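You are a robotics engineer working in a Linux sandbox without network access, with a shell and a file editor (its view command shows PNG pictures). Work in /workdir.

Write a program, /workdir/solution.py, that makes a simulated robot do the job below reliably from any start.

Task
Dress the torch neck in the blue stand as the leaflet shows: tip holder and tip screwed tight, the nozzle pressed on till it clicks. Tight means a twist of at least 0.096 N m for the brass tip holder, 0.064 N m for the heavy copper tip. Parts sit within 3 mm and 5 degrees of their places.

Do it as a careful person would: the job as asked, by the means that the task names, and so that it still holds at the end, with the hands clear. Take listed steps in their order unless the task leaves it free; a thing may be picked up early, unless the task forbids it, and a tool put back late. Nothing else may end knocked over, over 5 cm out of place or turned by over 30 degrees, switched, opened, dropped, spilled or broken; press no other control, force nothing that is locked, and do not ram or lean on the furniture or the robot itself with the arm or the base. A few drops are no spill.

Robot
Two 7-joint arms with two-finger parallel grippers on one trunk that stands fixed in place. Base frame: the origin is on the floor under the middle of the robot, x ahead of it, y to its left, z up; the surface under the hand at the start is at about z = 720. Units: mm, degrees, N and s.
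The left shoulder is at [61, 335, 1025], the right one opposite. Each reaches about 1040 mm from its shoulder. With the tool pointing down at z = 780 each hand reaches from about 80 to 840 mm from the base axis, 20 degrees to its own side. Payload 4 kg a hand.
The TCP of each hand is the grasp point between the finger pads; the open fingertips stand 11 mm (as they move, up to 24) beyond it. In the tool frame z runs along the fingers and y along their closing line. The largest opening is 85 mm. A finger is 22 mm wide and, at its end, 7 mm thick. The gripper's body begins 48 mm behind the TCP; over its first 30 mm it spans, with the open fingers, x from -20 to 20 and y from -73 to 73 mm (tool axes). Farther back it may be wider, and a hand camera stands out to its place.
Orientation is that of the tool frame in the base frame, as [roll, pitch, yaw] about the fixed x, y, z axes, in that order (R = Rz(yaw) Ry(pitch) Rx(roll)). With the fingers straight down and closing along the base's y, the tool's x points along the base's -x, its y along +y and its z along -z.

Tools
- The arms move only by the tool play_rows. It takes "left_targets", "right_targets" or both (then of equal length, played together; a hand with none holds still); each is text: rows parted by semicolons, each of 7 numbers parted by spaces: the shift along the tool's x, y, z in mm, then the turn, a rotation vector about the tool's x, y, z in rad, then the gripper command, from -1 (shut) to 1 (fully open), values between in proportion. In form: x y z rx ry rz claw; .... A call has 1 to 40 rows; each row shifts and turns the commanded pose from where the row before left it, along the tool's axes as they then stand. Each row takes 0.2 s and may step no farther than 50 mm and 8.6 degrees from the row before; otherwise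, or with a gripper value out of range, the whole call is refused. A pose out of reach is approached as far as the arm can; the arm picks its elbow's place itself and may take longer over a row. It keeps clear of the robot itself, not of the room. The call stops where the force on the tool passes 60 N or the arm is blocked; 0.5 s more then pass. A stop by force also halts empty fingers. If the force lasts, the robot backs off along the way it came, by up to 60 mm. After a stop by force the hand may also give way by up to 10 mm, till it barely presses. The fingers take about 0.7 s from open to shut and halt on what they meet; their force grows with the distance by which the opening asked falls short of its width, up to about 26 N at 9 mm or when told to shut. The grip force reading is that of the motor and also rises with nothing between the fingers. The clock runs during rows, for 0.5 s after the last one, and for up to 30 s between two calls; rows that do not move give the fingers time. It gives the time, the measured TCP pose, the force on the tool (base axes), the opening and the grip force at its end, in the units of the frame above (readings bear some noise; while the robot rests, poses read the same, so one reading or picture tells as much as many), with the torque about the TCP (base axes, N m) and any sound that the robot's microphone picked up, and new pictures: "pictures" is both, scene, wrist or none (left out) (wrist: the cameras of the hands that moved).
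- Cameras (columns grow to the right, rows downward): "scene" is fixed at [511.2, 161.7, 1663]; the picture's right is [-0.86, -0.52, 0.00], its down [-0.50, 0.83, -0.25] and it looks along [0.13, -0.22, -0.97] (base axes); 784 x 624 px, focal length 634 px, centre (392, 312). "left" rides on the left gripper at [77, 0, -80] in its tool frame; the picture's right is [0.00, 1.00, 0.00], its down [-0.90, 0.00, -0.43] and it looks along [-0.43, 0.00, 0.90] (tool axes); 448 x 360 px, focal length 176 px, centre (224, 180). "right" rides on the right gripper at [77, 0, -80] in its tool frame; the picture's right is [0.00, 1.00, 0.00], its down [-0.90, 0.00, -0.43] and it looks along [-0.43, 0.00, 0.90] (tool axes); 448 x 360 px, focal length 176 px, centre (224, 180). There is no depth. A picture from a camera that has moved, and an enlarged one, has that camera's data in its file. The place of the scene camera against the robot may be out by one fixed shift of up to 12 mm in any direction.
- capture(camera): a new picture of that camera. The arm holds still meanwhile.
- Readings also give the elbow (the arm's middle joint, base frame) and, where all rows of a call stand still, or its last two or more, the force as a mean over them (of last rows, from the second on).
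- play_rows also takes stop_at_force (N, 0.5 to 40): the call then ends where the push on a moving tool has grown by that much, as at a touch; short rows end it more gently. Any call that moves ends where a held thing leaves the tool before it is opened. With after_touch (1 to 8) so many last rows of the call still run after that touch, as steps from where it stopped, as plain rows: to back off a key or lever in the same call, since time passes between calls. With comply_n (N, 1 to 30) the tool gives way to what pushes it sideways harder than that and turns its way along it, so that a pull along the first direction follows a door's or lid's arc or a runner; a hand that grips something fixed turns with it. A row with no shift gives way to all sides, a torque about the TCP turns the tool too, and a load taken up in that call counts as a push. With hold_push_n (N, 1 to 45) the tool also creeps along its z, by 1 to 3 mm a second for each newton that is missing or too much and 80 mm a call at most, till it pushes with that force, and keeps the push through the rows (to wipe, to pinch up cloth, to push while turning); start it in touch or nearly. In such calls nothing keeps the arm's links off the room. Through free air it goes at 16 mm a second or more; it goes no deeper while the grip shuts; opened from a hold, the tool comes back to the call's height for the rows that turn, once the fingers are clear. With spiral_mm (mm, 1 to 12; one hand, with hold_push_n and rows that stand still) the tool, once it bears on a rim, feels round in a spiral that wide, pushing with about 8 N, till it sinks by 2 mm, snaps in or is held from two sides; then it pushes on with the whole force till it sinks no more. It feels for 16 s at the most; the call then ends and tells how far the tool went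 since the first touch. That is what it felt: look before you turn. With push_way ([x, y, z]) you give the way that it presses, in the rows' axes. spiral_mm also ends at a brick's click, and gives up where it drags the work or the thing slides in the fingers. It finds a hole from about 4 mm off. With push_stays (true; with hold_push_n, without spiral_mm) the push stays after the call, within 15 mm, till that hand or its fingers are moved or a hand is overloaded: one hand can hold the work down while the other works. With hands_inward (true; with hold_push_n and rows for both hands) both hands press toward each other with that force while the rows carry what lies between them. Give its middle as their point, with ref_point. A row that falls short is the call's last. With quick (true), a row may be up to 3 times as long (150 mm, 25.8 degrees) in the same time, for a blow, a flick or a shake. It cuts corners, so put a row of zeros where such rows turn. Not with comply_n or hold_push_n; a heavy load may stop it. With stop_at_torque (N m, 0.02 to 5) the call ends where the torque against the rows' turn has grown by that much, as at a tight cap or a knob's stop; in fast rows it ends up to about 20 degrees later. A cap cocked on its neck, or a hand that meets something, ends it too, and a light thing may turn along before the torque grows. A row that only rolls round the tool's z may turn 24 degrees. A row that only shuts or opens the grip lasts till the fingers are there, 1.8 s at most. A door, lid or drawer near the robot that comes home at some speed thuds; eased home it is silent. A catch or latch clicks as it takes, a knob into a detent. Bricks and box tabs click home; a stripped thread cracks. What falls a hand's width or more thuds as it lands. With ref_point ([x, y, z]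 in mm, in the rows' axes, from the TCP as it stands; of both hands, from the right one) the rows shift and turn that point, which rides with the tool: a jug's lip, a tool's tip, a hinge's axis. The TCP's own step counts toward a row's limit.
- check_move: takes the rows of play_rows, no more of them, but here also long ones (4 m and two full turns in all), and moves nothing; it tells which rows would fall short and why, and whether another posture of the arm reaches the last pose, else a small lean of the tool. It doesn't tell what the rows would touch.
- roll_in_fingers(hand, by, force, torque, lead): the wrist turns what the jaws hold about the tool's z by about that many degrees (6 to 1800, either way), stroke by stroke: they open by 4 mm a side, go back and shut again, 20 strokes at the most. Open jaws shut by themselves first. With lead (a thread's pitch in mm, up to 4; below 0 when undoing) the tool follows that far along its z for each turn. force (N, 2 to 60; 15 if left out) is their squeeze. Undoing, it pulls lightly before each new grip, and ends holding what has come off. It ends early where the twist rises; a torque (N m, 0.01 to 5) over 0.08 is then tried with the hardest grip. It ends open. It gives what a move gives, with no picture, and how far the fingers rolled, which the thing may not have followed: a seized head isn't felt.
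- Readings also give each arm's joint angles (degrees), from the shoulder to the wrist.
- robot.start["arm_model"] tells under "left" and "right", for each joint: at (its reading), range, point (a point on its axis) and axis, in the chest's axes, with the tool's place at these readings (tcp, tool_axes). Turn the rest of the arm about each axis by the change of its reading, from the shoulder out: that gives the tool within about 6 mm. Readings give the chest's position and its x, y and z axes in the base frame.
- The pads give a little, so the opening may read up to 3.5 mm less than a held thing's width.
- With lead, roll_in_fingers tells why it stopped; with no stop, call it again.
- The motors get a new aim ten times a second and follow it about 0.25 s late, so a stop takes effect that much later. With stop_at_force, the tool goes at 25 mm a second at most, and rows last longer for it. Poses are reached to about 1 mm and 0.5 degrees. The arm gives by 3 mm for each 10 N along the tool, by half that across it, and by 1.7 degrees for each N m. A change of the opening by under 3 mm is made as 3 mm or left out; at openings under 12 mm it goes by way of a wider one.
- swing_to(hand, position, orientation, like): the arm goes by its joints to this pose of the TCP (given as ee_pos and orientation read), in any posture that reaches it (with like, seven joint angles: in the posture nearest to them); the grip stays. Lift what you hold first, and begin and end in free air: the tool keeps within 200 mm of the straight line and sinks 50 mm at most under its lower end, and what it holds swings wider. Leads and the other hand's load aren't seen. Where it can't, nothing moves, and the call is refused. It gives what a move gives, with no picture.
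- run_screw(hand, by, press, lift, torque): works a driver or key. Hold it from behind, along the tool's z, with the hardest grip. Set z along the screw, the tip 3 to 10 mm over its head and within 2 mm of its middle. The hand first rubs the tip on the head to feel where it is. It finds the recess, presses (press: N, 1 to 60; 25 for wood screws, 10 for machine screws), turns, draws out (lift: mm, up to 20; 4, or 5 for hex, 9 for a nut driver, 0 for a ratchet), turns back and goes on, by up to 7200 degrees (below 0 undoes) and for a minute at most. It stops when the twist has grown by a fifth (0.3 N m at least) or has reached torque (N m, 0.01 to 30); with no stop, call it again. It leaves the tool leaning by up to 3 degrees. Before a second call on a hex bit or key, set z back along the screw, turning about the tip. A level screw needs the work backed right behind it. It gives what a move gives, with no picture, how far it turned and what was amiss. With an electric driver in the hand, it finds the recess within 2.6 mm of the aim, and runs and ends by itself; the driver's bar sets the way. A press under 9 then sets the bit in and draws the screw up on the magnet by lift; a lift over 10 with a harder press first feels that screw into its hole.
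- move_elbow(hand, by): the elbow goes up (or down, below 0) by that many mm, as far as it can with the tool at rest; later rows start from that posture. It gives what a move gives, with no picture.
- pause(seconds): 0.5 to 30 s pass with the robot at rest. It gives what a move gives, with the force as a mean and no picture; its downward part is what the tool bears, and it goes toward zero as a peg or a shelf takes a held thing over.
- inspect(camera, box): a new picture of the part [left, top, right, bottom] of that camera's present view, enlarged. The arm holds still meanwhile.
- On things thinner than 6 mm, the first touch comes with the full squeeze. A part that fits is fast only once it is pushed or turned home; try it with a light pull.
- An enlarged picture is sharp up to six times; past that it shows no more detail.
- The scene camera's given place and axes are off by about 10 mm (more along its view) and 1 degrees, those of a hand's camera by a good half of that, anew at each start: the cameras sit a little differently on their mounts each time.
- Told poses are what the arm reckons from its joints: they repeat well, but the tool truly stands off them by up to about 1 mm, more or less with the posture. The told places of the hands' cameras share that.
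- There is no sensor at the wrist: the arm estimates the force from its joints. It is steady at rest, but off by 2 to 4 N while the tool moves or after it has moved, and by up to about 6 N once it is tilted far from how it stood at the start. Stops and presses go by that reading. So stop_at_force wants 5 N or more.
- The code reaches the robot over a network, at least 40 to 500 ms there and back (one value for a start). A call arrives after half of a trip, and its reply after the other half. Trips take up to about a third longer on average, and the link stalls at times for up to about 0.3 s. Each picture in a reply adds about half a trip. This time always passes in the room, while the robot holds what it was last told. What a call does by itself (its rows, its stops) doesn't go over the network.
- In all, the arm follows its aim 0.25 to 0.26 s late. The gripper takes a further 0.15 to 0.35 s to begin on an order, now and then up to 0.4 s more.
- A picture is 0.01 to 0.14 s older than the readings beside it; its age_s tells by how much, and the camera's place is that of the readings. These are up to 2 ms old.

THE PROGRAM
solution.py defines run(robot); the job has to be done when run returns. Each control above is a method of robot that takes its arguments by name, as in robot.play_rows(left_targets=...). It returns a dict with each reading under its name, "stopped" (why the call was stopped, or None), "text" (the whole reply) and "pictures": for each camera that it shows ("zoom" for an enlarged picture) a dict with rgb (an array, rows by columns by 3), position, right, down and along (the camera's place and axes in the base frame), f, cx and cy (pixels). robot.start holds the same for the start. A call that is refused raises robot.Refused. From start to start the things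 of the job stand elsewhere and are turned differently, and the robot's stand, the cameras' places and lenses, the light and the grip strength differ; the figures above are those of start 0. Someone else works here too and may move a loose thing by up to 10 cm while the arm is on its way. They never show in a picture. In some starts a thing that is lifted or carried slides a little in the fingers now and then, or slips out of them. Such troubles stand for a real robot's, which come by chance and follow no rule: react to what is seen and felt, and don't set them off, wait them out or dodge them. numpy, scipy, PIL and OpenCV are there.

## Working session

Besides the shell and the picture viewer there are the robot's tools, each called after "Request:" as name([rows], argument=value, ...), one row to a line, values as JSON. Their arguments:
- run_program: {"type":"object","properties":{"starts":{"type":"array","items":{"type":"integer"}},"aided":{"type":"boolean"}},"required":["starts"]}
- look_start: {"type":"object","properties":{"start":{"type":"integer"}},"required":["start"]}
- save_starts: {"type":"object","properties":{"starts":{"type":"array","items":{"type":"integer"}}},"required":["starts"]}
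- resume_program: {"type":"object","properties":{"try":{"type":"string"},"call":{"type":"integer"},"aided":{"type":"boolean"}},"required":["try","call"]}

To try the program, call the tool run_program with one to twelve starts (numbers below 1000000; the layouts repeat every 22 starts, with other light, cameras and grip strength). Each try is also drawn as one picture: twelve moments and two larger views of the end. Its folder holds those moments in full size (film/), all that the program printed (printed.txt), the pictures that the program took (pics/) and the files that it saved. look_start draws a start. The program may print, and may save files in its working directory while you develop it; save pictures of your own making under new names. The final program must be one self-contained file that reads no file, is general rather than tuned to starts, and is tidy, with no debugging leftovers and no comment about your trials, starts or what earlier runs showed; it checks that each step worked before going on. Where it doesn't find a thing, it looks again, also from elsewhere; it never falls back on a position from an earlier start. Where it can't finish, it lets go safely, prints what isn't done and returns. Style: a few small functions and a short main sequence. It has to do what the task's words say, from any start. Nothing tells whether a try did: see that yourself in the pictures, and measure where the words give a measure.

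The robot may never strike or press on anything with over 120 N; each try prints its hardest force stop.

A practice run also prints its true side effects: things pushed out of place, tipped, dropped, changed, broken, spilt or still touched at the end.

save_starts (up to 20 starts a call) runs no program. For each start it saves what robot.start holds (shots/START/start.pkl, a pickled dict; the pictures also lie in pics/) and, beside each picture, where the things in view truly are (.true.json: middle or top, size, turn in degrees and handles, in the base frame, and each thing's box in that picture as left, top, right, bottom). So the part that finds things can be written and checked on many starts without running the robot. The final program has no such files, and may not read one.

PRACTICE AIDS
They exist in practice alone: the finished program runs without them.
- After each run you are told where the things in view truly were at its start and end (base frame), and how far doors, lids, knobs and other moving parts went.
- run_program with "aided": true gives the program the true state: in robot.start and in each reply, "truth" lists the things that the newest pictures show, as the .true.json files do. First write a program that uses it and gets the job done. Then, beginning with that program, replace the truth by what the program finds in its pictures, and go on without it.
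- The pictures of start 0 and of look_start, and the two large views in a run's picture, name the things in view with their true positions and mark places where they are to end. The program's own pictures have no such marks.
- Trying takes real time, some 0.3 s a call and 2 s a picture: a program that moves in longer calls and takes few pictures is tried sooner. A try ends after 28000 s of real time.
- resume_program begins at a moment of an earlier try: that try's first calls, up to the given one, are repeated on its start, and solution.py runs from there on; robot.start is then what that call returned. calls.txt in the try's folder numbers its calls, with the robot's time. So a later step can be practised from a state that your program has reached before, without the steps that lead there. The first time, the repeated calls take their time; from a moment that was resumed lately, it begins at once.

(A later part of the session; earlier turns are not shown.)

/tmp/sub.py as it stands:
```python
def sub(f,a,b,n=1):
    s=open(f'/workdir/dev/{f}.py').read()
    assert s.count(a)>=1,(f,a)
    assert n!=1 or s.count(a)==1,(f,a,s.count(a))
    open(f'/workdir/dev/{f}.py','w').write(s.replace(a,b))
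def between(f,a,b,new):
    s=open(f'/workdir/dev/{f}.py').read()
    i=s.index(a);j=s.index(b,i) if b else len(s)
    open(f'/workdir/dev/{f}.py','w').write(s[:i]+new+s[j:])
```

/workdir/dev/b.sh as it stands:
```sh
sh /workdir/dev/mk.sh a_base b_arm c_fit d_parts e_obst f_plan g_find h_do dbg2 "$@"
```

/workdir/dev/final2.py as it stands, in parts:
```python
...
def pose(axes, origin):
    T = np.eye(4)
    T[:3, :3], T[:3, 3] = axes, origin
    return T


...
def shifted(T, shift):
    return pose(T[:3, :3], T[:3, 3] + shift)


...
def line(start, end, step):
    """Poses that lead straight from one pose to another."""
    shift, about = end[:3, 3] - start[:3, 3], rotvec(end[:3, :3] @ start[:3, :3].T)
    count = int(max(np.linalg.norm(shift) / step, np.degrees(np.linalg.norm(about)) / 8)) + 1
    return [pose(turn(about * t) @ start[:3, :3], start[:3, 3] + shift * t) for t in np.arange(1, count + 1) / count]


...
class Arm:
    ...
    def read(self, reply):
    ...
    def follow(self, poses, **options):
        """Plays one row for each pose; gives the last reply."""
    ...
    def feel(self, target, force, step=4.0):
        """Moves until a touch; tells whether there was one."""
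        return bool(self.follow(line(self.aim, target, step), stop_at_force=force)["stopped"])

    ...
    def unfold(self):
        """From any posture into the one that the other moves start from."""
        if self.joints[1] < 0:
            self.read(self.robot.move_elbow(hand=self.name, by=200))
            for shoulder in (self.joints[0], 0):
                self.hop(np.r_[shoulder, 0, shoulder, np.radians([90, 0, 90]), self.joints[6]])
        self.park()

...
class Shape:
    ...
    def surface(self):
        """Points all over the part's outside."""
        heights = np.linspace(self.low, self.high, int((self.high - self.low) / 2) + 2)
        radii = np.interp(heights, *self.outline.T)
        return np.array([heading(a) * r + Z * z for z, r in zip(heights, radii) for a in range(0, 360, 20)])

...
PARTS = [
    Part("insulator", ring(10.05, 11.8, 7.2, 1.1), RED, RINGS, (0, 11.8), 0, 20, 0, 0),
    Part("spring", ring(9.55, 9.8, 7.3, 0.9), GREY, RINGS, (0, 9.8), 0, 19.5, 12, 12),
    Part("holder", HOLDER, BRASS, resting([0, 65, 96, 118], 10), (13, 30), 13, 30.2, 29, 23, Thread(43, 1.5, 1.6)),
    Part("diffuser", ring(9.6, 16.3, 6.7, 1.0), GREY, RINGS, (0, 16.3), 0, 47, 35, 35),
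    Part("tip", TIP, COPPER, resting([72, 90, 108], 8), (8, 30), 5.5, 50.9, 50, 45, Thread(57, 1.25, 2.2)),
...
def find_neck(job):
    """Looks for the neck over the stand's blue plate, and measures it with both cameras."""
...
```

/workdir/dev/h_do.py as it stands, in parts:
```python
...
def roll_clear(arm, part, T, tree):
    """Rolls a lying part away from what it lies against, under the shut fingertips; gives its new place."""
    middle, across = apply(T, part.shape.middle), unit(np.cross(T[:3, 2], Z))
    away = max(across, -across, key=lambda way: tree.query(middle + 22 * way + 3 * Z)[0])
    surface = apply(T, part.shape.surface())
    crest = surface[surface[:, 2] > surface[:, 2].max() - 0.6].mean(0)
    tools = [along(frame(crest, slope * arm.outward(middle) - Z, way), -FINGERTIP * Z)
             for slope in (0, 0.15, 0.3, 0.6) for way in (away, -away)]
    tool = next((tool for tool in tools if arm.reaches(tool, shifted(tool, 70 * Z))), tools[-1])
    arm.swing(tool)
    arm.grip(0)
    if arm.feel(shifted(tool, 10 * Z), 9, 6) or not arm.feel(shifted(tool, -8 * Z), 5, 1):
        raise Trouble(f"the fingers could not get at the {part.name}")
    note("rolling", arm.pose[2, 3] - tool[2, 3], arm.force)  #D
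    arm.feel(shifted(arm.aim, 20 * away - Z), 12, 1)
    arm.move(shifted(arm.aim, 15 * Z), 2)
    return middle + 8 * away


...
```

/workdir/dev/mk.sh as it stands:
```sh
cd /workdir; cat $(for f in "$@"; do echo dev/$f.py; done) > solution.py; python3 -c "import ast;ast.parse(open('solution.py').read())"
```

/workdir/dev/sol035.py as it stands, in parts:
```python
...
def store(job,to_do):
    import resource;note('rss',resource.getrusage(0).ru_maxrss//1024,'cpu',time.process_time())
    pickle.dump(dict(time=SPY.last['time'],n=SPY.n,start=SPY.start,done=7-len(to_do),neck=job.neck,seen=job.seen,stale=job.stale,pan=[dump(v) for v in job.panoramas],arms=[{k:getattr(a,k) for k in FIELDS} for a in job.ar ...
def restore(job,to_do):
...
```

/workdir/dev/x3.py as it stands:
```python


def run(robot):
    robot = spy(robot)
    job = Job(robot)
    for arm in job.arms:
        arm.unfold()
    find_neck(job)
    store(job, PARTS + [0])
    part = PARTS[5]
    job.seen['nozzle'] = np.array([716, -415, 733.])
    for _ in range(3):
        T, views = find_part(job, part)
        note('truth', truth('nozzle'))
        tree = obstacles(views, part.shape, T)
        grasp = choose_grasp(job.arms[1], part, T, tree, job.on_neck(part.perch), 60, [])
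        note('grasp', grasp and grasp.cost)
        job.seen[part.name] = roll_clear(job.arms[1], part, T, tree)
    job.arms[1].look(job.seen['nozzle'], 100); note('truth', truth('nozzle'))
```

Request:
run_program(starts=[55], aided=true)

```text
start 55: the program ran to its end; ended at 413 s after 219 calls; force stops 0; side effects: none; picture: runs/041_start55/film.png
truly, at the start (base frame, mm): blue torch neck stand middle [727.0, -127.0, 774.0], turned -29.0 degrees; red neck insulator middle [620.0, 195.0, 726.0], turned -102.0 degrees; steel nozzle spring middle [645.0, 156.0, 725.0], turned -6.0 degrees; white gas diffuser middle [767.0, -293.0, 740.0], turned 10.0 degrees; brass tip holder middle [771.0, 105.0, 728.0], turned -161.0 degrees; heavy copper tip middle [535.0, -230.0, 726.0], turned 170.0 degrees; conical nozzle middle [716.0, -415.0, 733.0], turned -93.0 degrees; small parts board middle [649.0, 54.0, 729.0], turned -95.0 degrees; small spares board middle [691.0, -324.0, 734.0], turned -73.0 degrees; folded blue t-shirt middle [677.0, 417.0, 749.0], turned -89.0 degrees; folded blue t-shirt middle [682.0, 422.0, 729.0], turned -91.0 degrees
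truly, at the end (base frame, mm): blue torch neck stand middle [727.0, -127.0, 774.0], turned -29.0 degrees; red neck insulator middle [620.0, 195.0, 726.0], turned -102.0 degrees; steel nozzle spring middle [645.0, 156.0, 725.0], turned -6.0 degrees; white gas diffuser middle [767.0, -293.0, 740.0], turned 10.0 degrees; brass tip holder middle [771.0, 105.0, 728.0], turned -161.0 degrees; heavy copper tip middle [535.0, -230.0, 726.0], turned 170.0 degrees; conical nozzle middle [716.0, -415.0, 733.0], turned -92.0 degrees; small spares board middle [691.0, -324.0, 734.0], turned -73.0 degrees; blue work t-shirt middle [682.0, -542.0, 768.0], its own corners (two of the hem, then the upper outer ends) [[674.0, -448.0, 728.0], [701.0, -553.0, 726.0], [553.0, -462.0, 736.0], [742.0, -473.0, 725.0]], the middle of its top edge [650.0, -653.0, 729.0], 12% lying open; grey laundry tray middle [660.0, -550.0, 750.0], turned 180.0 degrees; red towel middle [948.0, -582.0, 735.0], its own corners [[943.0, -531.0, 721.0], [855.0, -498.0, 758.0], [816.0, -644.0, 734.0], [1077.0, -646.0, 721.0]], 39% lying open; torch neck leaflet middle [981.0, -193.0, 853.0], turned -89.0 degrees; folded blue t-shirt middle [677.0, 417.0, 749.0], turned -89.0 degrees; folded blue t-shirt middle [682.0, 422.0, 729.0], turned -91.0 degrees
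```

```bash
cd /workdir; cut -c1-200 runs/041_start55/log.txt | tail -18; grep -E "^(14[0-9]|15[0-3]|17[3-9]|18[0-5]) " runs/041_start55/trace.txt | sed 's/ J \[.*\] \[[^]]*\]//' | cut -c1-260
```

```text
[33 32s] neck candidate [ 757.31 -142.29  809.8 ]
[73 114s] calibrated right [ 753.83 -141.45  795.86] 0.86 [-3.08 -2.52  8.58] [-0.64 -0.31  0.43 -0.    0.    0.1   0.02 -0.01 -0.1  -0.01] 11
[115 200s] calibrated left [ 753.3  -141.21  797.67] 0.91 [ 2.98  3.45 -1.51] [-0.19  0.19  0.31 -0.    0.03 -0.07 -0.03 -0.03  0.05  0.01] 11
[115 200s] rss 287 cpu 5.02
[142 230s] identify nozzle [ 716. -415.  733.] [ 715.78 -415.91  731.  ] [-1.    0.05  0.  ] {'nozzle': 0.53}
[142 230s] truth ([716.0, -415.0, 733.0], 90)
[142 230s] grasp 12.5
[147 263s] rolling 0.88 [-0.4 -1.2  1.8]
[176 302s] identify nozzle [ 716.19 -407.92  731.  ] [ 715.69 -415.59  730.93] [-1.    0.04 -0.02] {'nozzle': 0.51}
[176 302s] truth ([716.0, -415.0, 733.0], 90)
[176 302s] grasp 13.76
[181 334s] rolling 0.4 [ 1.1 -0.4  1.6]
[210 372s] identify nozzle [ 715.97 -407.59  730.93] [ 715.69 -415.83  731.01] [-1.    0.04 -0.01] {'nozzle': 0.51}
[210 372s] truth ([716.0, -415.0, 733.0], 90)
[210 372s] grasp 13.66
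[215 404s] rolling 0.53 [0.5 0.2 1.7]
[219 413s] truth ([716.0, -415.0, 733.0], 90)
143 swing_to right 247.8 [708.5, -440.8, 924.2] [174.5, -5.4, 40.1] F [0.1, 0.9, 0.9] w 85.1 
144 swing_to right 251.0 [727.7, -416.8, 918.9] [179.8, -0.1, 87.2] F [-1.0, 0.1, 0.7] w 85.1 
145 play_rows right 253.2 [727.8, -416.6, 919.1] [179.9, -0.1, 87.1] F [-0.6, 0.0, 0.8] w 0.0 
146 play_rows right 259.7 [727.7, -416.3, 777.3] [179.9, -0.1, 87.1] F [-0.4, -0.2, 0.7] w 0.0 
147 play_rows right 263.2 [727.7, -416.2, 769.3] [179.9, -0.1, 87.1] F [-0.4, -1.2, 1.8] w 0.0 stopped in row 14 (right hand): the force on the tool changed by as much as was asked; the commanded pose now lies on the row's line, as far along as the tool got
148 play_rows right 268.1 [728.3, -395.2, 769.0] [179.9, -0.1, 87.1] F [0.6, 0.4, 0.1] w 0.0 
149 play_rows right 270.6 [728.9, -395.6, 784.8] [179.8, -0.1, 87.1] F [-0.7, 0.4, 0.5] w 0.0 
150 play_rows right 272.4 [728.9, -395.4, 920.5] [179.8, -0.1, 87.1] F [-0.3, -0.9, 0.7] w 0.0 
151 swing_to right 275.8 [716.8, -381.3, 920.6] [174.2, -4.9, 40.5] F [-1.0, 0.4, 0.4] w 0.0 
152 swing_to right 279.3 [704.2, -365.4, 920.4] [179.8, -14.7, -6.5] F [0.6, 0.2, 0.6] w 0.0 
177 swing_to right 319.0 [716.0, -437.1, 920.2] [174.9, -5.3, 40.8] F [0.2, -0.4, 0.7] w 0.0 
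178 swing_to right 322.2 [743.0, -416.6, 918.7] [179.9, 0.2, 88.1] F [0.0, -0.2, 0.7] w 0.0 
179 play_rows right 323.4 [742.5, -416.8, 919.0] [179.9, 0.1, 88.0] F [-0.1, -0.4, 0.3] w 0.0 
180 play_rows right 329.7 [742.2, -416.6, 779.3] [180.0, 0.1, 88.0] F [-0.5, -0.2, 1.0] w 0.0 
181 play_rows right 334.0 [741.8, -416.5, 769.3] [179.9, 0.1, 88.0] F [1.1, -0.4, 1.6] w 0.0 stopped in row 17 (right hand): the force on the tool changed by as much as was asked; the commanded pose now lies on the row's line, as far along as the tool got
182 play_rows right 338.9 [742.9, -395.2, 769.7] [179.9, 0.1, 88.0] F [-0.2, 0.0, 1.6] w 0.0 
183 play_rows right 341.3 [743.1, -395.4, 784.1] [179.9, 0.1, 88.0] F [0.1, -1.1, 1.0] w 0.0 
184 play_rows right 343.1 [743.0, -396.1, 920.4] [179.9, 0.1, 88.0] F [0.5, -0.8, 1.3] w 0.0 
185 swing_to right 346.6 [723.1, -381.2, 920.2] [174.2, -4.6, 40.9] F [0.5, -0.7, 0.8] w 0.0 
```

```bash
cd /workdir; cat > /tmp/ed.py <<'E'
exec(open('/tmp/sub.py').read())
sub('h_do','''    crest = surface[surface[:, 2] > surface[:, 2].max() - 0.6].mean(0)
''','''    crest = surface[surface[:, 2] > surface[:, 2].max() - 1.5].mean(0)
    crest = np.r_[(crest - away * (crest - middle).dot(away))[:2], surface[:, 2].max()]
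''')
sub('h_do','''    arm.feel(shifted(arm.aim, 20 * away - Z), 12, 1)
''','''    arm.follow([arm.aim] * 3 + line(arm.aim, shifted(arm.aim, 17 * away), 1), hold_push_n=7)
    arm.aim = pose(arm.aim[:3, :3], arm.pose[:3, 3])
''')
E
python3 /tmp/ed.py; sed -i 's/^    for arm in job.arms:\n        arm.unfold()//' dev/x3.py; python3 - <<'E'
s=open('/workdir/dev/x3.py').read()
s=s.replace('''    for arm in job.arms:
        arm.unfold()
    find_neck(job)
    store(job, PARTS + [0])
''','''    restore(job, [])
''')
open('/workdir/dev/x3.py','w').write(s)
E
sh dev/b.sh x3; ls runs/041_start55/state*; sed -n 113,117p runs/041_start55/calls.txt
```

```text
runs/041_start55/state0115.pkl
113 198.3 s swing_to
114 199.5 s pause
115 199.8 s inspect
116 203.1 s swing_to
117 205.8 s swing_to
```

Request:
resume_program(try="041_start55", call=115, aided=true)

```text
start 55: the program ran to its end; ended at 420 s after 105 calls; force stops 0; side effects: none; picture: runs/042_start55/film.png
truly, at the start (base frame, mm): blue torch neck stand middle [727.0, -127.0, 774.0], turned -29.0 degrees; red neck insulator middle [620.0, 195.0, 726.0], turned -102.0 degrees; steel nozzle spring middle [645.0, 156.0, 725.0], turned -6.0 degrees; white gas diffuser middle [767.0, -293.0, 740.0], turned 10.0 degrees; brass tip holder middle [771.0, 105.0, 728.0], turned -161.0 degrees; heavy copper tip middle [535.0, -230.0, 726.0], turned 170.0 degrees; conical nozzle middle [716.0, -415.0, 733.0], turned -93.0 degrees; small parts board middle [649.0, 54.0, 729.0], turned -95.0 degrees; small spares board middle [691.0, -324.0, 734.0], turned -73.0 degrees; folded blue t-shirt middle [677.0, 417.0, 749.0], turned -89.0 degrees; folded blue t-shirt middle [682.0, 422.0, 729.0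], turned -91.0 degrees
truly, at the end (base frame, mm): blue torch neck stand middle [727.0, -127.0, 774.0], turned -29.0 degrees; red neck insulator middle [620.0, 195.0, 726.0], turned -102.0 degrees; steel nozzle spring middle [645.0, 156.0, 725.0], turned -6.0 degrees; white gas diffuser middle [767.0, -293.0, 740.0], turned 10.0 degrees; brass tip holder middle [771.0, 105.0, 728.0], turned -161.0 degrees; heavy copper tip middle [535.0, -230.0, 726.0], turned 170.0 degrees; conical nozzle middle [718.0, -393.0, 734.0], turned -93.0 degrees; small spares board middle [691.0, -324.0, 734.0], turned -73.0 degrees; blue work t-shirt middle [682.0, -542.0, 768.0], its own corners (two of the hem, then the upper outer ends) [[674.0, -448.0, 728.0], [701.0, -553.0, 726.0], [553.0, -462.0, 736.0], [742.0, -473.0, 725.0]], the middle of its top edge [650.0, -653.0, 729.0], 12% lying open; grey laundry tray middle [660.0, -550.0, 750.0], turned 180.0 degrees; red towel middle [948.0, -582.0, 735.0], its own corners [[943.0, -531.0, 721.0], [855.0, -498.0, 758.0], [816.0, -644.0, 734.0], [1077.0, -646.0, 721.0]], 39% lying open; torch neck leaflet middle [981.0, -193.0, 853.0], turned -89.0 degrees; folded blue t-shirt middle [677.0, 417.0, 749.0], turned -89.0 degrees; folded blue t-shirt middle [682.0, 422.0, 729.0], turned -91.0 degrees
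restored /workdir/runs/041_start55/state0115.pkl 199.5 199.8
```

```bash
cd /workdir; ls dev; wc -l dev/*.py; cat dev/g_find.py
```

```text
a_base.py
b.sh
b_arm.py
c_fit.py
d_parts.py
dbg.py
dbg2.py
dry.sh
e_obst.py
f_plan.py
final.sh
final1.py
final2.py
g_find.py
h_do.py
last.sh
lint.py
mk.sh
mock.py
mont.py
mounts0.pkl
mounts1.pkl
mounts10.pkl
mounts11.pkl
mounts2.pkl
mounts3.pkl
mounts4.pkl
mounts5.pkl
mounts6.pkl
mounts7.pkl
mounts8.pkl
mounts9.pkl
off.py
old25
old26
old29
old30
old31
old37
ov.py
poses.pkl
sol032.py
sol035.py
t1.py
t2.py
t3.py
t4.py
t5.py
t6.py
x0.py
x1.py
x2.py
x3.py
   125 dev/a_base.py
   253 dev/b_arm.py
   211 dev/c_fit.py
   112 dev/d_parts.py
    20 dev/dbg.py
    56 dev/dbg2.py
    38 dev/e_obst.py
   116 dev/f_plan.py
  1378 dev/final1.py
  1394 dev/final2.py
   195 dev/g_find.py
   382 dev/h_do.py
    11 dev/lint.py
    66 dev/mock.py
    12 dev/mont.py
    40 dev/off.py
    15 dev/ov.py
  1471 dev/sol032.py
  1474 dev/sol035.py
    43 dev/t1.py
    28 dev/t2.py
    41 dev/t3.py
    34 dev/t4.py
    47 dev/t5.py
    22 dev/t6.py
    21 dev/x0.py
    49 dev/x1.py
    27 dev/x2.py
    16 dev/x3.py
  7697 total


# ---------------------------------------------------------------- finding things

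LOOKOUTS = (640, 200, 15), (700, 60, 25), (640, 400, 15), (720, 250, 30)        # x, y to the arm's side, lean
# Ways to hold the hand over a point: its lean, tilt aside and roll, then where the point lies in the tool frame.
SIDES = [(0, 0, 0, 0, 0, 95), (0, 0, 0, 80, 0, 95), (0, 0, 0, 70, 70, 150), (0, 0, 0, 0, 0, 200),
         (0, 0, 90, 70, -70, 110), (0, 0, 90, 0, 0, 95), (0, 0, -90, 0, 0, 95), (35, 0, 90, 40, 0, 130),
         (35, 0, 0, 0, 0, 110), (15, 25, 0, 0, 0, 100), (15, -25, 0, 0, 0, 100)]


class Job:
    """The robot and what it knows of the work."""

    def __init__(self, robot):
        self.arms = left, right = Arm(robot, "left"), Arm(robot, "right")
        left.other, right.other = right, left
        self.mishaps = Trouble, robot.Refused
        self.neck = None                # the pose of the neck's collar
        self.fitted = STUD              # the shape of the neck with the parts that are fast
        self.loose = None               # the part that is on the neck, but not fast yet
        self.sits = None                # that part's pose
        self.height = 0.0               # and its height on the neck
        self.seen = {}                  # where each part was seen last, off the neck
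        self.panoramas, self.stale = [], True

    @property
    def stack(self):
        return piled(self.fitted, self.loose.shape, self.height) if self.loose else self.fitted

    def stacks(self):
        """What the neck may look like: the loose part may have sunk or come off."""
        heights = {self.height, self.loose.perch, self.loose.seat} if self.loose else ()
        return [self.fitted] + [piled(self.fitted, self.loose.shape, height) for height in heights]

    def is_home(self):
        """Whether the loose part sits as low as it should in the end."""
        return self.height - self.loose.seat < max(2.5, (self.loose.perch - self.loose.seat) / 3)

    def nearer(self, point):
        return self.arms[int(point[1] < 0)]

    def on_neck(self, height):
        return self.neck[:3, 3] + Z * height

    def rise(self, part):
        """How far over its perch a part is clear of the neck."""
        return self.fitted.high + 20 - part.perch


def surveys(job):
    """Panoramas from both hands: those at hand, then new ones from one lookout after another."""
    if not job.stale:
        yield map(View, job.panoramas)
    for x, y, lean in LOOKOUTS:
        pictures = []
        for arm in job.arms:
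            T = frame(0, -Z, X) @ spin(Y, lean)
            arm.swing(shifted(T, np.array([x, y * arm.side, 1100]) - apply(T, CAMERA[:3, 3])))
            pictures.append(arm.panorama())
        job.panoramas, job.stale = pictures, False
        yield map(View, pictures)


def share(view, colour, places, radius):
    """How much of the picture around each place has a colour."""
    if (colour, radius) not in view.maps:
        view.maps[colour, radius] = cv2.blur(view.shows(colour), (int(2 * radius * view.scale(places[0])),) * 2)
    pixels = view.project(places)
    return sample(view.maps[colour, radius], pixels[None])[0] * ((pixels > 10) & (pixels < view.size - 10)).all(1)


def calibration_views(arm, point):
    """Pictures of a point from many sides."""
    base, views = pose(arm.leaning([point], Z * 85, 5)[0][:3, :3], point), []
    for lean, aside, roll, *local in SIDES:
        T = arm.cleared(along(base @ spin(Y, lean) @ spin(X, aside) @ spin(Z, roll), -np.array(local)))
        if arm.solve(T) is not None:
            arm.swing(T)
            views.append(arm.look(point, 42))
    return views


def locate_neck(job, arm, place, enough):
    """The neck's pose near a place, or None. The first time, this also shows the arm's errors."""
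    views, calibrating = calibration_views(arm, place), not arm.errors.any()
    if len(views) < 3:
        return None
    T = pose(np.eye(3), place - job.stack.middle)
    for search in (20, 2):
        T, quality = fit(views, job.stack, T, search, tilt=(0.001,) * 3, calibrating=calibrating)
    note("calibrated", arm.name, T[:3, 3], quality, arm.errors[:3], np.degrees(arm.errors[3:]), len(views))  #D
    if quality < (enough if calibrating else 0.4) or abs(T[2, 3] - COLLAR) > 22:
        arm.errors = arm.errors * (not calibrating)
        return None
    if calibrating:
        arm.collar = T[2, 3]
    return pose(np.eye(3), T[:3, 3])


def find_neck(job):
    """Looks for the neck over the stand's blue plate, and measures it with both cameras."""
    for count, views in enumerate(surveys(job)):
        found = [item for view in views for item in candidates(
            view, job.stack, ANY, [np.eye(4)], COLLAR + job.stack.middle[2],
            lambda places: share(view, BLUE, places * [1, 1, 0] + Z * (TABLE + 10), 30) > 0.35)]
        for _, place in sorted(found, key=lambda item: -item[0])[:2]:
            note("neck candidate", place)  #D
            for arm in job.arms[::-1]:
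                job.neck = locate_neck(job, arm, place, 0.7 - 0.08 * count)
                if job.neck is None:
                    break
            else:
                return
    raise Lost("the neck was not found")


def likely_places(job, view, part):
    """A test for places that show the part's colour, and not the neck."""
    neck = view.project(np.array([job.on_neck(h) for h in np.linspace(-10, job.stack.high, 8)]))

    def likely(places):
        clear = np.linalg.norm(view.project(places)[:, None] - neck, axis=2).min(1) > 20 * view.scale(job.on_neck(0))
        return clear & (share(view, part.colour, places, 10) > 0.08)
    return likely


def identify(job, near, wide, part, place):
    """The part's pose near the place, and how well the pictures show it there; 0 if they show one like it."""
    places = block((-14, 14), (-14, 14), (-8, 18), 1.3) + place
    fits = {}
    for kind in PARTS:
        if kind.poses is part.poses and kind.colour == part.colour:
            guesses = [T for _, T in matches(wide, kind.shape, kind.fringe, kind.poses, places)[:8]]
            fits[kind.name] = *best_fit(near, kind.shape, guesses), kind
    T, quality, kind = best_of(fits.values())
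    note("identify", part.name, place, apply(T, kind.shape.middle), T[:3, 2], {k: round(v[1], 2) for k, v in fits.items()})  #D
    if quality > 0.6:
        job.seen[kind.name] = apply(T, kind.shape.middle)
    return T, quality * (kind is part)


def examine(job, part, place):
    """Looks at a place from five sides; gives the part's likeliest pose there, its quality and the wider views."""
    arm, ahead = job.nearer(place), np.clip(place[0], 510, 810) - 30
    middle = np.array([ahead, np.clip(place[1], -500, 190 + 0.3 * ahead), 1015])
    poses = arm.leaning([middle + 80 * heading(72 * k + 27) for k in range(5)], CAMERA[:3, 3])
    arm.swing(poses[0])
    near, wide = [], []
    for T in poses:
        arm.move(arm.cleared(T))
        near.append(arm.look(place, part.shape.high / 2 + 25))
        wide.append(arm.look(place, 110))
    keep("examine", part.name, near + wide, place)  #D
    return *identify(job, near, wide, part, place), wide


def find_part(job, part):
    """The part's pose and views of it; first where it was seen last, then all over the table."""
    if part.name in job.seen:
        T, quality, views = examine(job, part, job.seen.pop(part.name))
        if quality > part.plain - 0.1:
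            return T, views
        job.stale = True
    tried, best = list(job.seen.values()), (None, 0, None)

    def promise(item):
        score, place = item
        visits = sum(np.hypot(*(place - other)[:2]) < 25 for other in tried)
        return score - 0.12 * (not 510 < place[0] < 850) - 0.25 * visits

    for count, views in enumerate(surveys(job)):
        places = [item for view in views for item in candidates(
            view, part.shape, part.fringe, part.poses, TABLE + 10, likely_places(job, view, part))]
        note("candidates", part.name, [(round(float(s), 2), *p[:2].round().tolist()) for s, p in sorted(places, key=promise)[::-1][:5]])  #D
        for _ in places[:6]:
            item = max(places, key=promise)
            if best[1] < part.plain and promise(item) > 0.36 - 0.05 * count:
                tried.append(item[1])
                with suppress(*job.mishaps):
                    best = best_of([best, examine(job, part, item[1])])
        if best[1] > part.plain - 0.08 - 0.02 * count:
            return best[0], best[2]
    raise Lost(f"the {part.name} was not found")


def free_spot(job, arm):
    """The middle of the largest bare patch of the table within the arm's easy reach."""
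    view = next(view for view in next(surveys(job)) if view.arm is arm)
    grid = np.stack(np.meshgrid(np.arange(500, 820, 2.0), np.arange(-100, 400, 2.0) * arm.side, TABLE), -1)[:, :, 0]
    edges = cv2.blur(np.float32(np.linalg.norm(np.dstack(view.slopes), axis=2) > 5 * view.grain), (5, 5))
    bare = sample(cv2.blur(view.shows(GREY), (5, 5)) - 2 * edges, view.project(grid)) > 0.5
    room = cv2.distanceTransform(np.pad(np.uint8(bare), 1), cv2.DIST_L2, 5)[1:-1, 1:-1]
    room *= np.linalg.norm((grid - arm.pivots[1])[..., :2], axis=2) < 660
    return grid[np.unravel_index(room.argmax(), room.shape)]
```

```bash
cd /workdir; cat dev/h_do.py
```

```text
# ---------------------------------------------------------------- picking up and laying down

def picture(arm, shape, T):
    return arm.look(apply(T, shape.middle), (shape.high - shape.low) / 2 + 18)


def pick_up(part, grasp):
    """Takes a last look, grips the part and lifts it; gives its pose in the tool frame."""
    arm, shape, T = grasp.arm, part.shape, grasp.part
    arm.swing(lookout(grasp.tool))
    arm.grip(grasp.width + 2 * GAP)
    views = [picture(arm, shape, T)]
    hover = shifted(along(grasp.tool, -25 * Z), 45 * Z)
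    arm.move(arm.cleared(hover))
    arm.move(hover)
    views.append(picture(arm, shape, T))
    T, quality = fit(views, shape, T, 3, slack=(2, 2, 2), tilt=(0.05,) * 3)
    shift = apply(T, shape.middle) - apply(grasp.part, shape.middle)
    note("hover", part.name, quality, shift)  #D
    if quality < 0.36:
        keep("hover", part.name, views, T)  #D
        raise Trouble(f"the {part.name} is no longer where it was seen")
    tool = shifted(grasp.tool, shift)
    if not arm.feel(along(tool, -25 * Z), 9, 5):
        arm.settle(along(tool, -25 * Z))
        if not arm.feel(tool, 7, 1.5):
            arm.settle(tool)
    note("down", part.name, arm.pose[:3, 3] - tool[:3, 3], arm.force, arm.width)  #D
    if np.linalg.norm(arm.pose[:3, 3] - tool[:3, 3]) > 2:
        raise Trouble(f"the fingers met something beside the {part.name}")
    views.append(picture(arm, shape, T))
    T, quality = fit(views, shape, T, slack=(1, 1, 1), tilt=(0.05,) * 3)
    keep("pick", part.name, views, T)  #D
    arm.grip(0)
    note("gripped", part.name, quality, arm.width, grasp.width, apply(np.linalg.inv(arm.pose) @ T, shape.middle))  #D
    if not -4 < arm.width - grasp.width < 2:
        arm.grip(grasp.width + 2 * GAP)
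        raise Trouble(f"the fingers missed the {part.name}")
    held = np.linalg.inv(arm.pose) @ T
    arm.load, arm.grasp = apply(held, shape.surface()), grasp
    arm.move(shifted(arm.aim, 30 * Z), 6)
    return held


def in_hand(arm, part, held):
    """The held part's pose in the tool frame as the camera shows it now: between the pads it can slide and tilt."""
    shape = part.shape
    middle = apply(held, shape.middle) * [1, 0, 1]
    held = along(frame(middle, held[:3, 2] * [1, 0, 1], held[:3, 0]), -shape.middle)
    view, before, axes = picture(arm, shape, arm.pose @ held), arm.pose @ held, arm.pose[:3, :3]
    fits = [(*fit([view], shape, before, search, (slack, 0.3, slack), (0.01, slack / 18, 0.01), axes), slack)
            for slack in (1, 3) for search in (0, 8)]
    T, quality, _ = max(fits, key=lambda found: found[1] - 0.05 * found[2])
    note("in hand", part.name, np.array([f[1] for f in fits]), apply(np.linalg.inv(arm.pose) @ T, shape.middle) - middle, angle(T[:3, 2], before[:3, 2]), arm.width)  #D
    keep("inhand", part.name, [view], T)  #D
    if quality < 0.42:
        raise Trouble(f"the {part.name} has shifted in the fingers")
    held = np.linalg.inv(arm.pose) @ T
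    arm.load = apply(held, shape.surface())
    return held


def lay_down(job, arm):
    """Lays the held part on a bare patch of the table, turned so that it is easy to take again; gives the place."""
    spot = free_spot(job, arm)
    ways = np.column_stack([arm.grasp.tool[:3, 0], arm.grasp.part[:3, 2]])
    for by in sorted(range(0, 360, 20), key=lambda by: -(arm.outward(spot) @ spin(Z, by)[:3, :3] @ ways).min()):
        T = spin(Z, by) @ pose(arm.grasp.tool[:3, :3], 0)
        points = apply(T, np.vstack([arm.load, fingers(arm.width)]))
        T = shifted(T, spot - np.r_[apply(T, arm.load).mean(0)[:2], points[:, 2].min()])
        if arm.reaches(T, shifted(T, 70 * Z), arm.cleared(T)):
            break
    arm.swing(T)
    if not arm.feel(shifted(T, 10 * Z), 9, 8):
        arm.feel(shifted(T, -5 * Z), 5, 1)
    note("laid", spot, arm.pose[2, 3] - T[2, 3])  #D
    arm.grip(arm.width + 2 * GAP + 3)
    arm.move(along(arm.aim, -25 * Z), 5)
    return spot + 8 * Z


def roll_clear(arm, part, T, tree):
    """Rolls a lying part away from what it lies against, under the shut fingertips; gives its new place."""
    middle, across = apply(T, part.shape.middle), unit(np.cross(T[:3, 2], Z))
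    away = max(across, -across, key=lambda way: tree.query(middle + 22 * way + 3 * Z)[0])
    surface = apply(T, part.shape.surface())
    crest = surface[surface[:, 2] > surface[:, 2].max() - 1.5].mean(0)
    crest = np.r_[(crest - away * (crest - middle).dot(away))[:2], surface[:, 2].max()]
    tools = [along(frame(crest, slope * arm.outward(middle) - Z, way), -FINGERTIP * Z)
             for slope in (0, 0.15, 0.3, 0.6) for way in (away, -away)]
    tool = next((tool for tool in tools if arm.reaches(tool, shifted(tool, 70 * Z))), tools[-1])
    arm.swing(tool)
    arm.grip(0)
    if arm.feel(shifted(tool, 10 * Z), 9, 6) or not arm.feel(shifted(tool, -8 * Z), 5, 1):
        raise Trouble(f"the fingers could not get at the {part.name}")
    note("rolling", arm.pose[2, 3] - tool[2, 3], arm.force)  #D
    arm.follow([arm.aim] * 3 + line(arm.aim, shifted(arm.aim, 17 * away), 1), hold_push_n=7)
    arm.aim = pose(arm.aim[:3, :3], arm.pose[:3, 3])
    arm.move(shifted(arm.aim, 15 * Z), 2)
    return middle + 8 * away


def let_go(job, part):
    """Lays down the part if a hand still holds it, or else opens the fingers and draws them back."""
    for arm in job.arms:
        if arm.load is not None:
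            job.seen[part.name] = lay_down(job, arm)
        elif arm.cleared(arm.aim)[2, 3] > arm.aim[2, 3] + 1:
            arm.grip(max(arm.opening, arm.width + 6))
            arm.move(along(arm.aim, -30 * Z), 8)


# ---------------------------------------------------------------- work on the neck

TRIALS = [(0, 0), (1, 0), (-1, 0), (0, 1), (0, -1), (0, 0), (2, 0), (-2, 0),
          (1.5, 1.3), (-1.5, -1.3), (1.5, -1.3), (-1.5, 1.3)]   # where to feel for the way in
NIPPED, SLIPPING = 0.2, 0.04            # the twist in N m that the wrist reads on a tight hexagon, and as the pads slip


def sitting(job, views, neck):
    """The pose of the loose part on the neck, straight or cocked, and how well the views show it."""
    part, shape = job.loose, job.loose.shape
    turns = [spin(Z, by) for by in (0, 20, 40)] if shape.hexagon else [np.eye(4)]
    turns += [spin(heading(way), 170 / shape.high) for way in range(0, 360, 60) if not part.thread]
    heights = np.arange(part.seat, min(job.fitted.high, part.entry + 12) + 3, 3)
    return best_of(fit(views, shape, shifted(neck @ T, Z * height), slack=(1, 1, 3), tilt=(0.03,) * 3)
                   for height in heights for T in turns)


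def measure_neck(job, arm, poses):
    """Measures the neck and the loose part on it anew, from poses much like those that the arm will work in."""
    arm.swing(poses[0])
    views, part = [], job.loose
    for T in poses:
        arm.move(T)
        views.append(picture(arm, job.stack, job.neck))
    guess, slack = pose(np.eye(3), np.r_[job.neck[:2, 3], arm.collar]), (3, 3, 0.01 if part else 1)
    T, quality = best_of(fit(views, stack, guess, 5, slack, (0.001,) * 3) for stack in job.stacks())
    job.neck = pose(np.eye(3), np.r_[T[:2, 3], arm.collar])
    note("neck", arm.name, T[:3, 3], quality)  #D
    keep("neck", "", views, T)  #D
    T, likeness = sitting(job, views, job.neck) if part else (None, 0)
    if part: note("sits", part.name, T[:3, 3] - job.neck[:3, 3], angle(T[:3, 2], Z), likeness, truth(part.name))  #D
    if quality < 0.37 and likeness < 0.58:
        job.neck, job.stale = None, True
        raise Trouble("the neck is not where it was")
    if part and likeness < 0.44:
        job.loose, job.stale = None, True
        raise Trouble(f"the {part.name} is not on the neck")
    if part:
        job.sits, job.height = T, T[2, 3] + 10 * np.hypot(*T[2, :2]) - job.neck[2, 3]
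        if job.height > (part.entry if part.shape is NOZZLE else part.perch + 2.5):
            job.loose, job.seen[part.name] = None, apply(T, part.shape.middle)
            raise Trouble(f"the {part.name} is stuck {job.height - part.perch:.0f} mm too high")


def upright(job, arm, part, held):
    """The tool pose, headed as planned, that stands the held part on its perch."""
    T, planned = np.linalg.inv(held), arm.grasp.placing
    by = np.arctan2(planned[1, 1], planned[0, 1]) - np.arctan2(T[1, 1], T[0, 1])
    tool = shifted(spin(Z, np.degrees(by)) @ T, job.on_neck(part.perch))
    if arm.spare_reach(shifted(tool, job.rise(part) * Z)) < 0 or apply(tool, BODY)[:, 2].min() < job.on_neck(-10)[2]:
        raise Trouble(f"the {part.name} has turned in the fingers")
    return tool


def lower(job, arm, part, held):
    """Lowers the held part until it is on its perch or sinks no more; gives its height on the neck."""
    heights = [(arm.pose @ held)[2, 3] - job.neck[2, 3]]
    goal = shifted(arm.aim, Z * (part.perch - 6 - heights[0]))
    while len(heights) < 2 or part.perch + 1.5 < heights[-1] < heights[-2] - 0.8:
        arm.feel(goal, 5, 1.2)
        heights.append((arm.pose @ held)[2, 3] - job.neck[2, 3])
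    note("lowered", part.name, np.array(heights), (arm.pose @ held)[:2, 3] - job.neck[:2, 3], arm.force)  #D
    if heights[-1] < part.perch - 4:
        job.neck, job.stale = None, True
        raise Trouble(f"the neck is not under the {part.name}")
    return heights[-1]


def set_on(job, arm, part, held):
    """Lowers the held part over or into what is on the neck, feeling for the way in, and lets go of it."""
    measure_neck(job, arm, stations(arm, upright(job, arm, part, held), job.rise(part)))
    held = in_hand(arm, part, held)
    tool = upright(job, arm, part, held)
    arm.move_over(shifted(tool, job.rise(part) * Z))
    across, height = tool[:3, 1], job.fitted.high + 1
    for ahead, aside in TRIALS:
        arm.settle(shifted(tool, ahead * np.cross(across, Z) + aside * across + Z * (height + 4 - part.perch)))
        height = lower(job, arm, part, held)
        if height < part.entry:
            arm.grip(diameter(part) + 10)
            job.loose, job.height = part, max(height, part.perch)
            arm.clear = arm.other.clear = max(CLEAR, job.on_neck(height + part.shape.high + 15)[2])
            arm.move(along(arm.aim, -50 * Z), 10)
            return
        arm.move(shifted(arm.aim, 5 * Z))
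    raise Trouble(f"the {part.name} would not go on")


def over_neck(job, arm, lean, degrees, height):
    """The tool over the neck, turned so far from outward, with its lowest fingertip at a height."""
    T = spin(Z, degrees) @ frame(0, -Z, arm.outward(job.on_neck(0))) @ spin(Y, lean)
    return shifted(T, job.on_neck(height) - np.r_[apply(T, 14 * Z)[:2], apply(T, fingers(14))[:, 2].min()])


def stance(job, height):
    """The arm, the lean and the half stroke with which to work on the neck from above."""
    for lean, half in ((0, 90), (10, 60), (18, 60), (18, 30), (28, 30), (38, 30)):
        for arm in job.nearer(job.on_neck(0)), job.nearer(job.on_neck(0)).other:
            if arm.reaches(*(over_neck(job, arm, lean, turned, height + 25) for turned in (-half, 0, half))):
                return arm, lean, half
    raise Lost("the neck is out of reach")


def stroke(job, arm, lean, height, start, end):
    """Grips the loose part, turns it and lets go; gives the twist that then left the wrist."""
    def sweep(start, end):
        turns = np.linspace(start, end, int(abs(start - end) / 8) + 2)[1:]
        poses = [over_neck(job, arm, lean, by, height + job.loose.thread.lead * by / 360) for by in turns]
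        if arm.follow(poses)["stopped"]:
            raise Trouble(f"the {arm.name} arm met something")
        arm.turned = end

    opening = arm.opening
    sweep(arm.turned, start)
    arm.settle(arm.aim)
    arm.grip(0)
    if arm.width < 8:
        raise Trouble(f"the fingers missed the {job.loose.name}")
    sweep(start, end)
    w, f1 = arm.width, SPY.last[arm.name + "_finger_force"]  #D
    twist = arm.twist
    arm.grip(opening)
    strokes.append(f"{twist - arm.twist:.2f}/{w:.1f}/{f1:.0f}" + turn_of(job, arm))  #D
    return twist - arm.twist


def nip(job, arm, lean):
    """Turns a hexagon by its flats, a little at a time, until it holds against the wrist; tells whether it does."""
    for count in range(36):
        start = 30 - 5 * count % 60
        if all(stroke(job, arm, lean, job.loose.seat + 2.5, start, start - 5) > NIPPED for _ in range(2)):
            return True
    return False


def stall(job, arm, lean):
    """Turns a round part on, a little at a time, until the pads slip on it; tells whether they do."""
    twists = []
    for _ in range(30):
        twists.append(stroke(job, arm, lean, job.loose.thread.height, 5, -5))
        if len(twists) > 3 and np.mean(twists[-4:]) > SLIPPING:
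            return True
    return False


def screw_tight(job, part):
    """Runs the part home by its round body and tightens it; tells whether it is tight."""
    thread = part.thread
    arm, lean, half = stance(job, thread.height)
    measure_neck(job, arm, stations(arm, over_neck(job, arm, lean, 0, thread.height), 40))
    arm.grip(2 * part.shape.outline[:, 1].max() + 11)
    arm.move_over(over_neck(job, arm, lean, 0, thread.height + 45))
    arm.settle(over_neck(job, arm, lean, 0, thread.height))
    arm.turned = 0
    strokes.append(turn_of(job, arm))  #D
    for _ in range(int(((job.height - part.seat) / thread.lead + thread.extra) * 180 / half)):
        stroke(job, arm, lean, thread.height, half, -half)
    note("run", part.name, arm.name, lean, half, " ".join(strokes)); strokes.clear()  #D
    tight = nip(job, arm, lean) if part.shape.hexagon else stall(job, arm, lean)
    note("nipped", tight, " ".join(strokes)); strokes.clear()  #D
    arm.move(shifted(arm.aim, 50 * Z), 10)
    return tight


def press(job, arm, lean, force):
    """Presses on the nozzle's rim, drawing it upright, until it clicks or the force is reached; tells if it clicked."""
    rim, tool = apply(job.sits, Z * job.loose.shape.high), over_neck(job, arm, lean, 0, 0)
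    tips = apply(tool, fingers(12))
    tool = shifted(tool, rim - tips[tips[:, 2] < tips[:, 2].min() + 0.3].mean(0))
    arm.grip(12)
    arm.move_over(shifted(tool, 30 * Z))
    arm.settle(shifted(tool, 8 * Z))
    rest, askew, clicked = arm.force[2], (rim - job.sits[:3, 3]) * [1, 1, 0], False
    while not clicked and arm.force[2] - rest < force and arm.aim[2, 3] > tool[2, 3] - 45:
        righting = 0.4 * askew * (arm.force[2] - rest > 4)
        askew = askew - righting
        clicked = "snap" in arm.follow([shifted(arm.aim, -2 * Z - righting)])["text"]
        strokes.append(f"{arm.pose[2, 3] - tool[2, 3]:.1f}/{arm.force[2] - rest:.0f}/{np.linalg.norm(arm.force[:2]):.0f}")  #D
    note("pressed", arm.name, force, clicked, " ".join(strokes)); strokes.clear()  #D
    arm.follow(line(arm.aim, shifted(arm.aim, Z * (tool[2, 3] + 8 - arm.aim[2, 3])), 5))
    arm.move(shifted(tool, 30 * Z))
    return clicked


def press_home(job, part):
    """Presses the nozzle on, a little harder each time that it jams; tells whether it is in."""
    top = job.height + part.shape.high
    arm, lean, _ = stance(job, top)
    for force in (18, 22, 28):
        measure_neck(job, arm, stations(arm, over_neck(job, arm, lean, 0, top), 30))
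        if job.is_home() or press(job, arm, lean, force):
            return True
    return False


# ---------------------------------------------------------------- the job

def fetch(job, part, failed):
    """Finds the part and sets it on the neck, or, if it lies badly for that, first brings it to lie better."""
    T, views = find_part(job, part)
    job.seen[part.name] = apply(T, part.shape.middle)
    tree, grasps = obstacles(views, part.shape, T), []
    for arm in job.nearer(T[:3, 3]), job.nearer(T[:3, 3]).other:
        if all(grasp.cost > 3 for grasp in grasps):
            grasps += filter(None, [choose_grasp(arm, part, T, tree, job.on_neck(part.perch), job.rise(part), failed)])
    grasp = min(grasps, key=lambda grasp: grasp.cost, default=None)
    note("grasp", [(g.arm.name, round(float(g.cost), 2), bool(g.direct), round(angle(g.tool[:3, 2], -Z)), round(angle(g.tool[:3, 2], -g.part[:3, 2]))) for g in grasps])  #D
    if abs(T[2, 2]) < 0.5 and (not grasp or grasp.cost > 8):
        job.seen[part.name] = roll_clear(job.nearer(T[:3, 3]), part, T, tree)
        return
    if not grasp:
        raise Trouble(f"the fingers can't get at the {part.name}")
    failed.append(grasp.tool)
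    held = pick_up(part, grasp)
    if grasp.direct:
        set_on(job, grasp.arm, part, held)
    else:
        job.seen[part.name] = lay_down(job, grasp.arm)


def fasten(job, part):
    """Screws or presses the loose part home, and checks that it sits."""
    done = screw_tight(job, part) if part.thread else press_home(job, part) if part.shape is NOZZLE else True
    arm = next((arm for arm in job.arms if not arm.parked), job.arms[0])
    measure_neck(job, arm, stations(arm, over_neck(job, arm, 15, 0, job.stack.high), 10))
    if not (done and job.is_home()):
        raise Trouble(f"the {part.name} is not home yet")
    job.fitted, job.loose = piled(job.fitted, part.shape, part.seat), None


def fit_part(job, part):
    """Brings a part to the neck and makes it fast; after a mishap it lets go, looks and tries again."""
    failed = []
    for _ in range(9):
        try:
            let_go(job, part)
            if job.neck is None:
                find_neck(job)
            if not job.loose:
                fetch(job, part, failed)
            if job.loose:
                return fasten(job, part)
        except job.mishaps as mishap:
            print(f"Trying again with the {part.name}: {mishap}")
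            note("trouble", mishap, truth(part.name), tb())  #D
            if SPY.n > LIMIT: break  #D
    raise Lost(f"the {part.name} could not be fitted")


def run(robot):
    robot = spy(robot)  #D
    job, to_do = Job(robot), list(PARTS)
    restore(job, to_do)  #D
    try:
        for arm in job.arms:
            arm.unfold()
        while to_do:
            fit_part(job, to_do[0])
            note("DONE", to_do[0].name, truth(to_do[0].name)); store(job, to_do)  #D
            to_do.pop(0)
    except (Lost, *job.mishaps) as reason:
        print(f"Not done: {', '.join(part.name for part in to_do)}, as {reason}.")
        note(reason, tb())  #D
        with suppress(*job.mishaps):
            let_go(job, to_do[0])
    for arm in job.arms:
        with suppress(*job.mishaps):
            arm.park()
```

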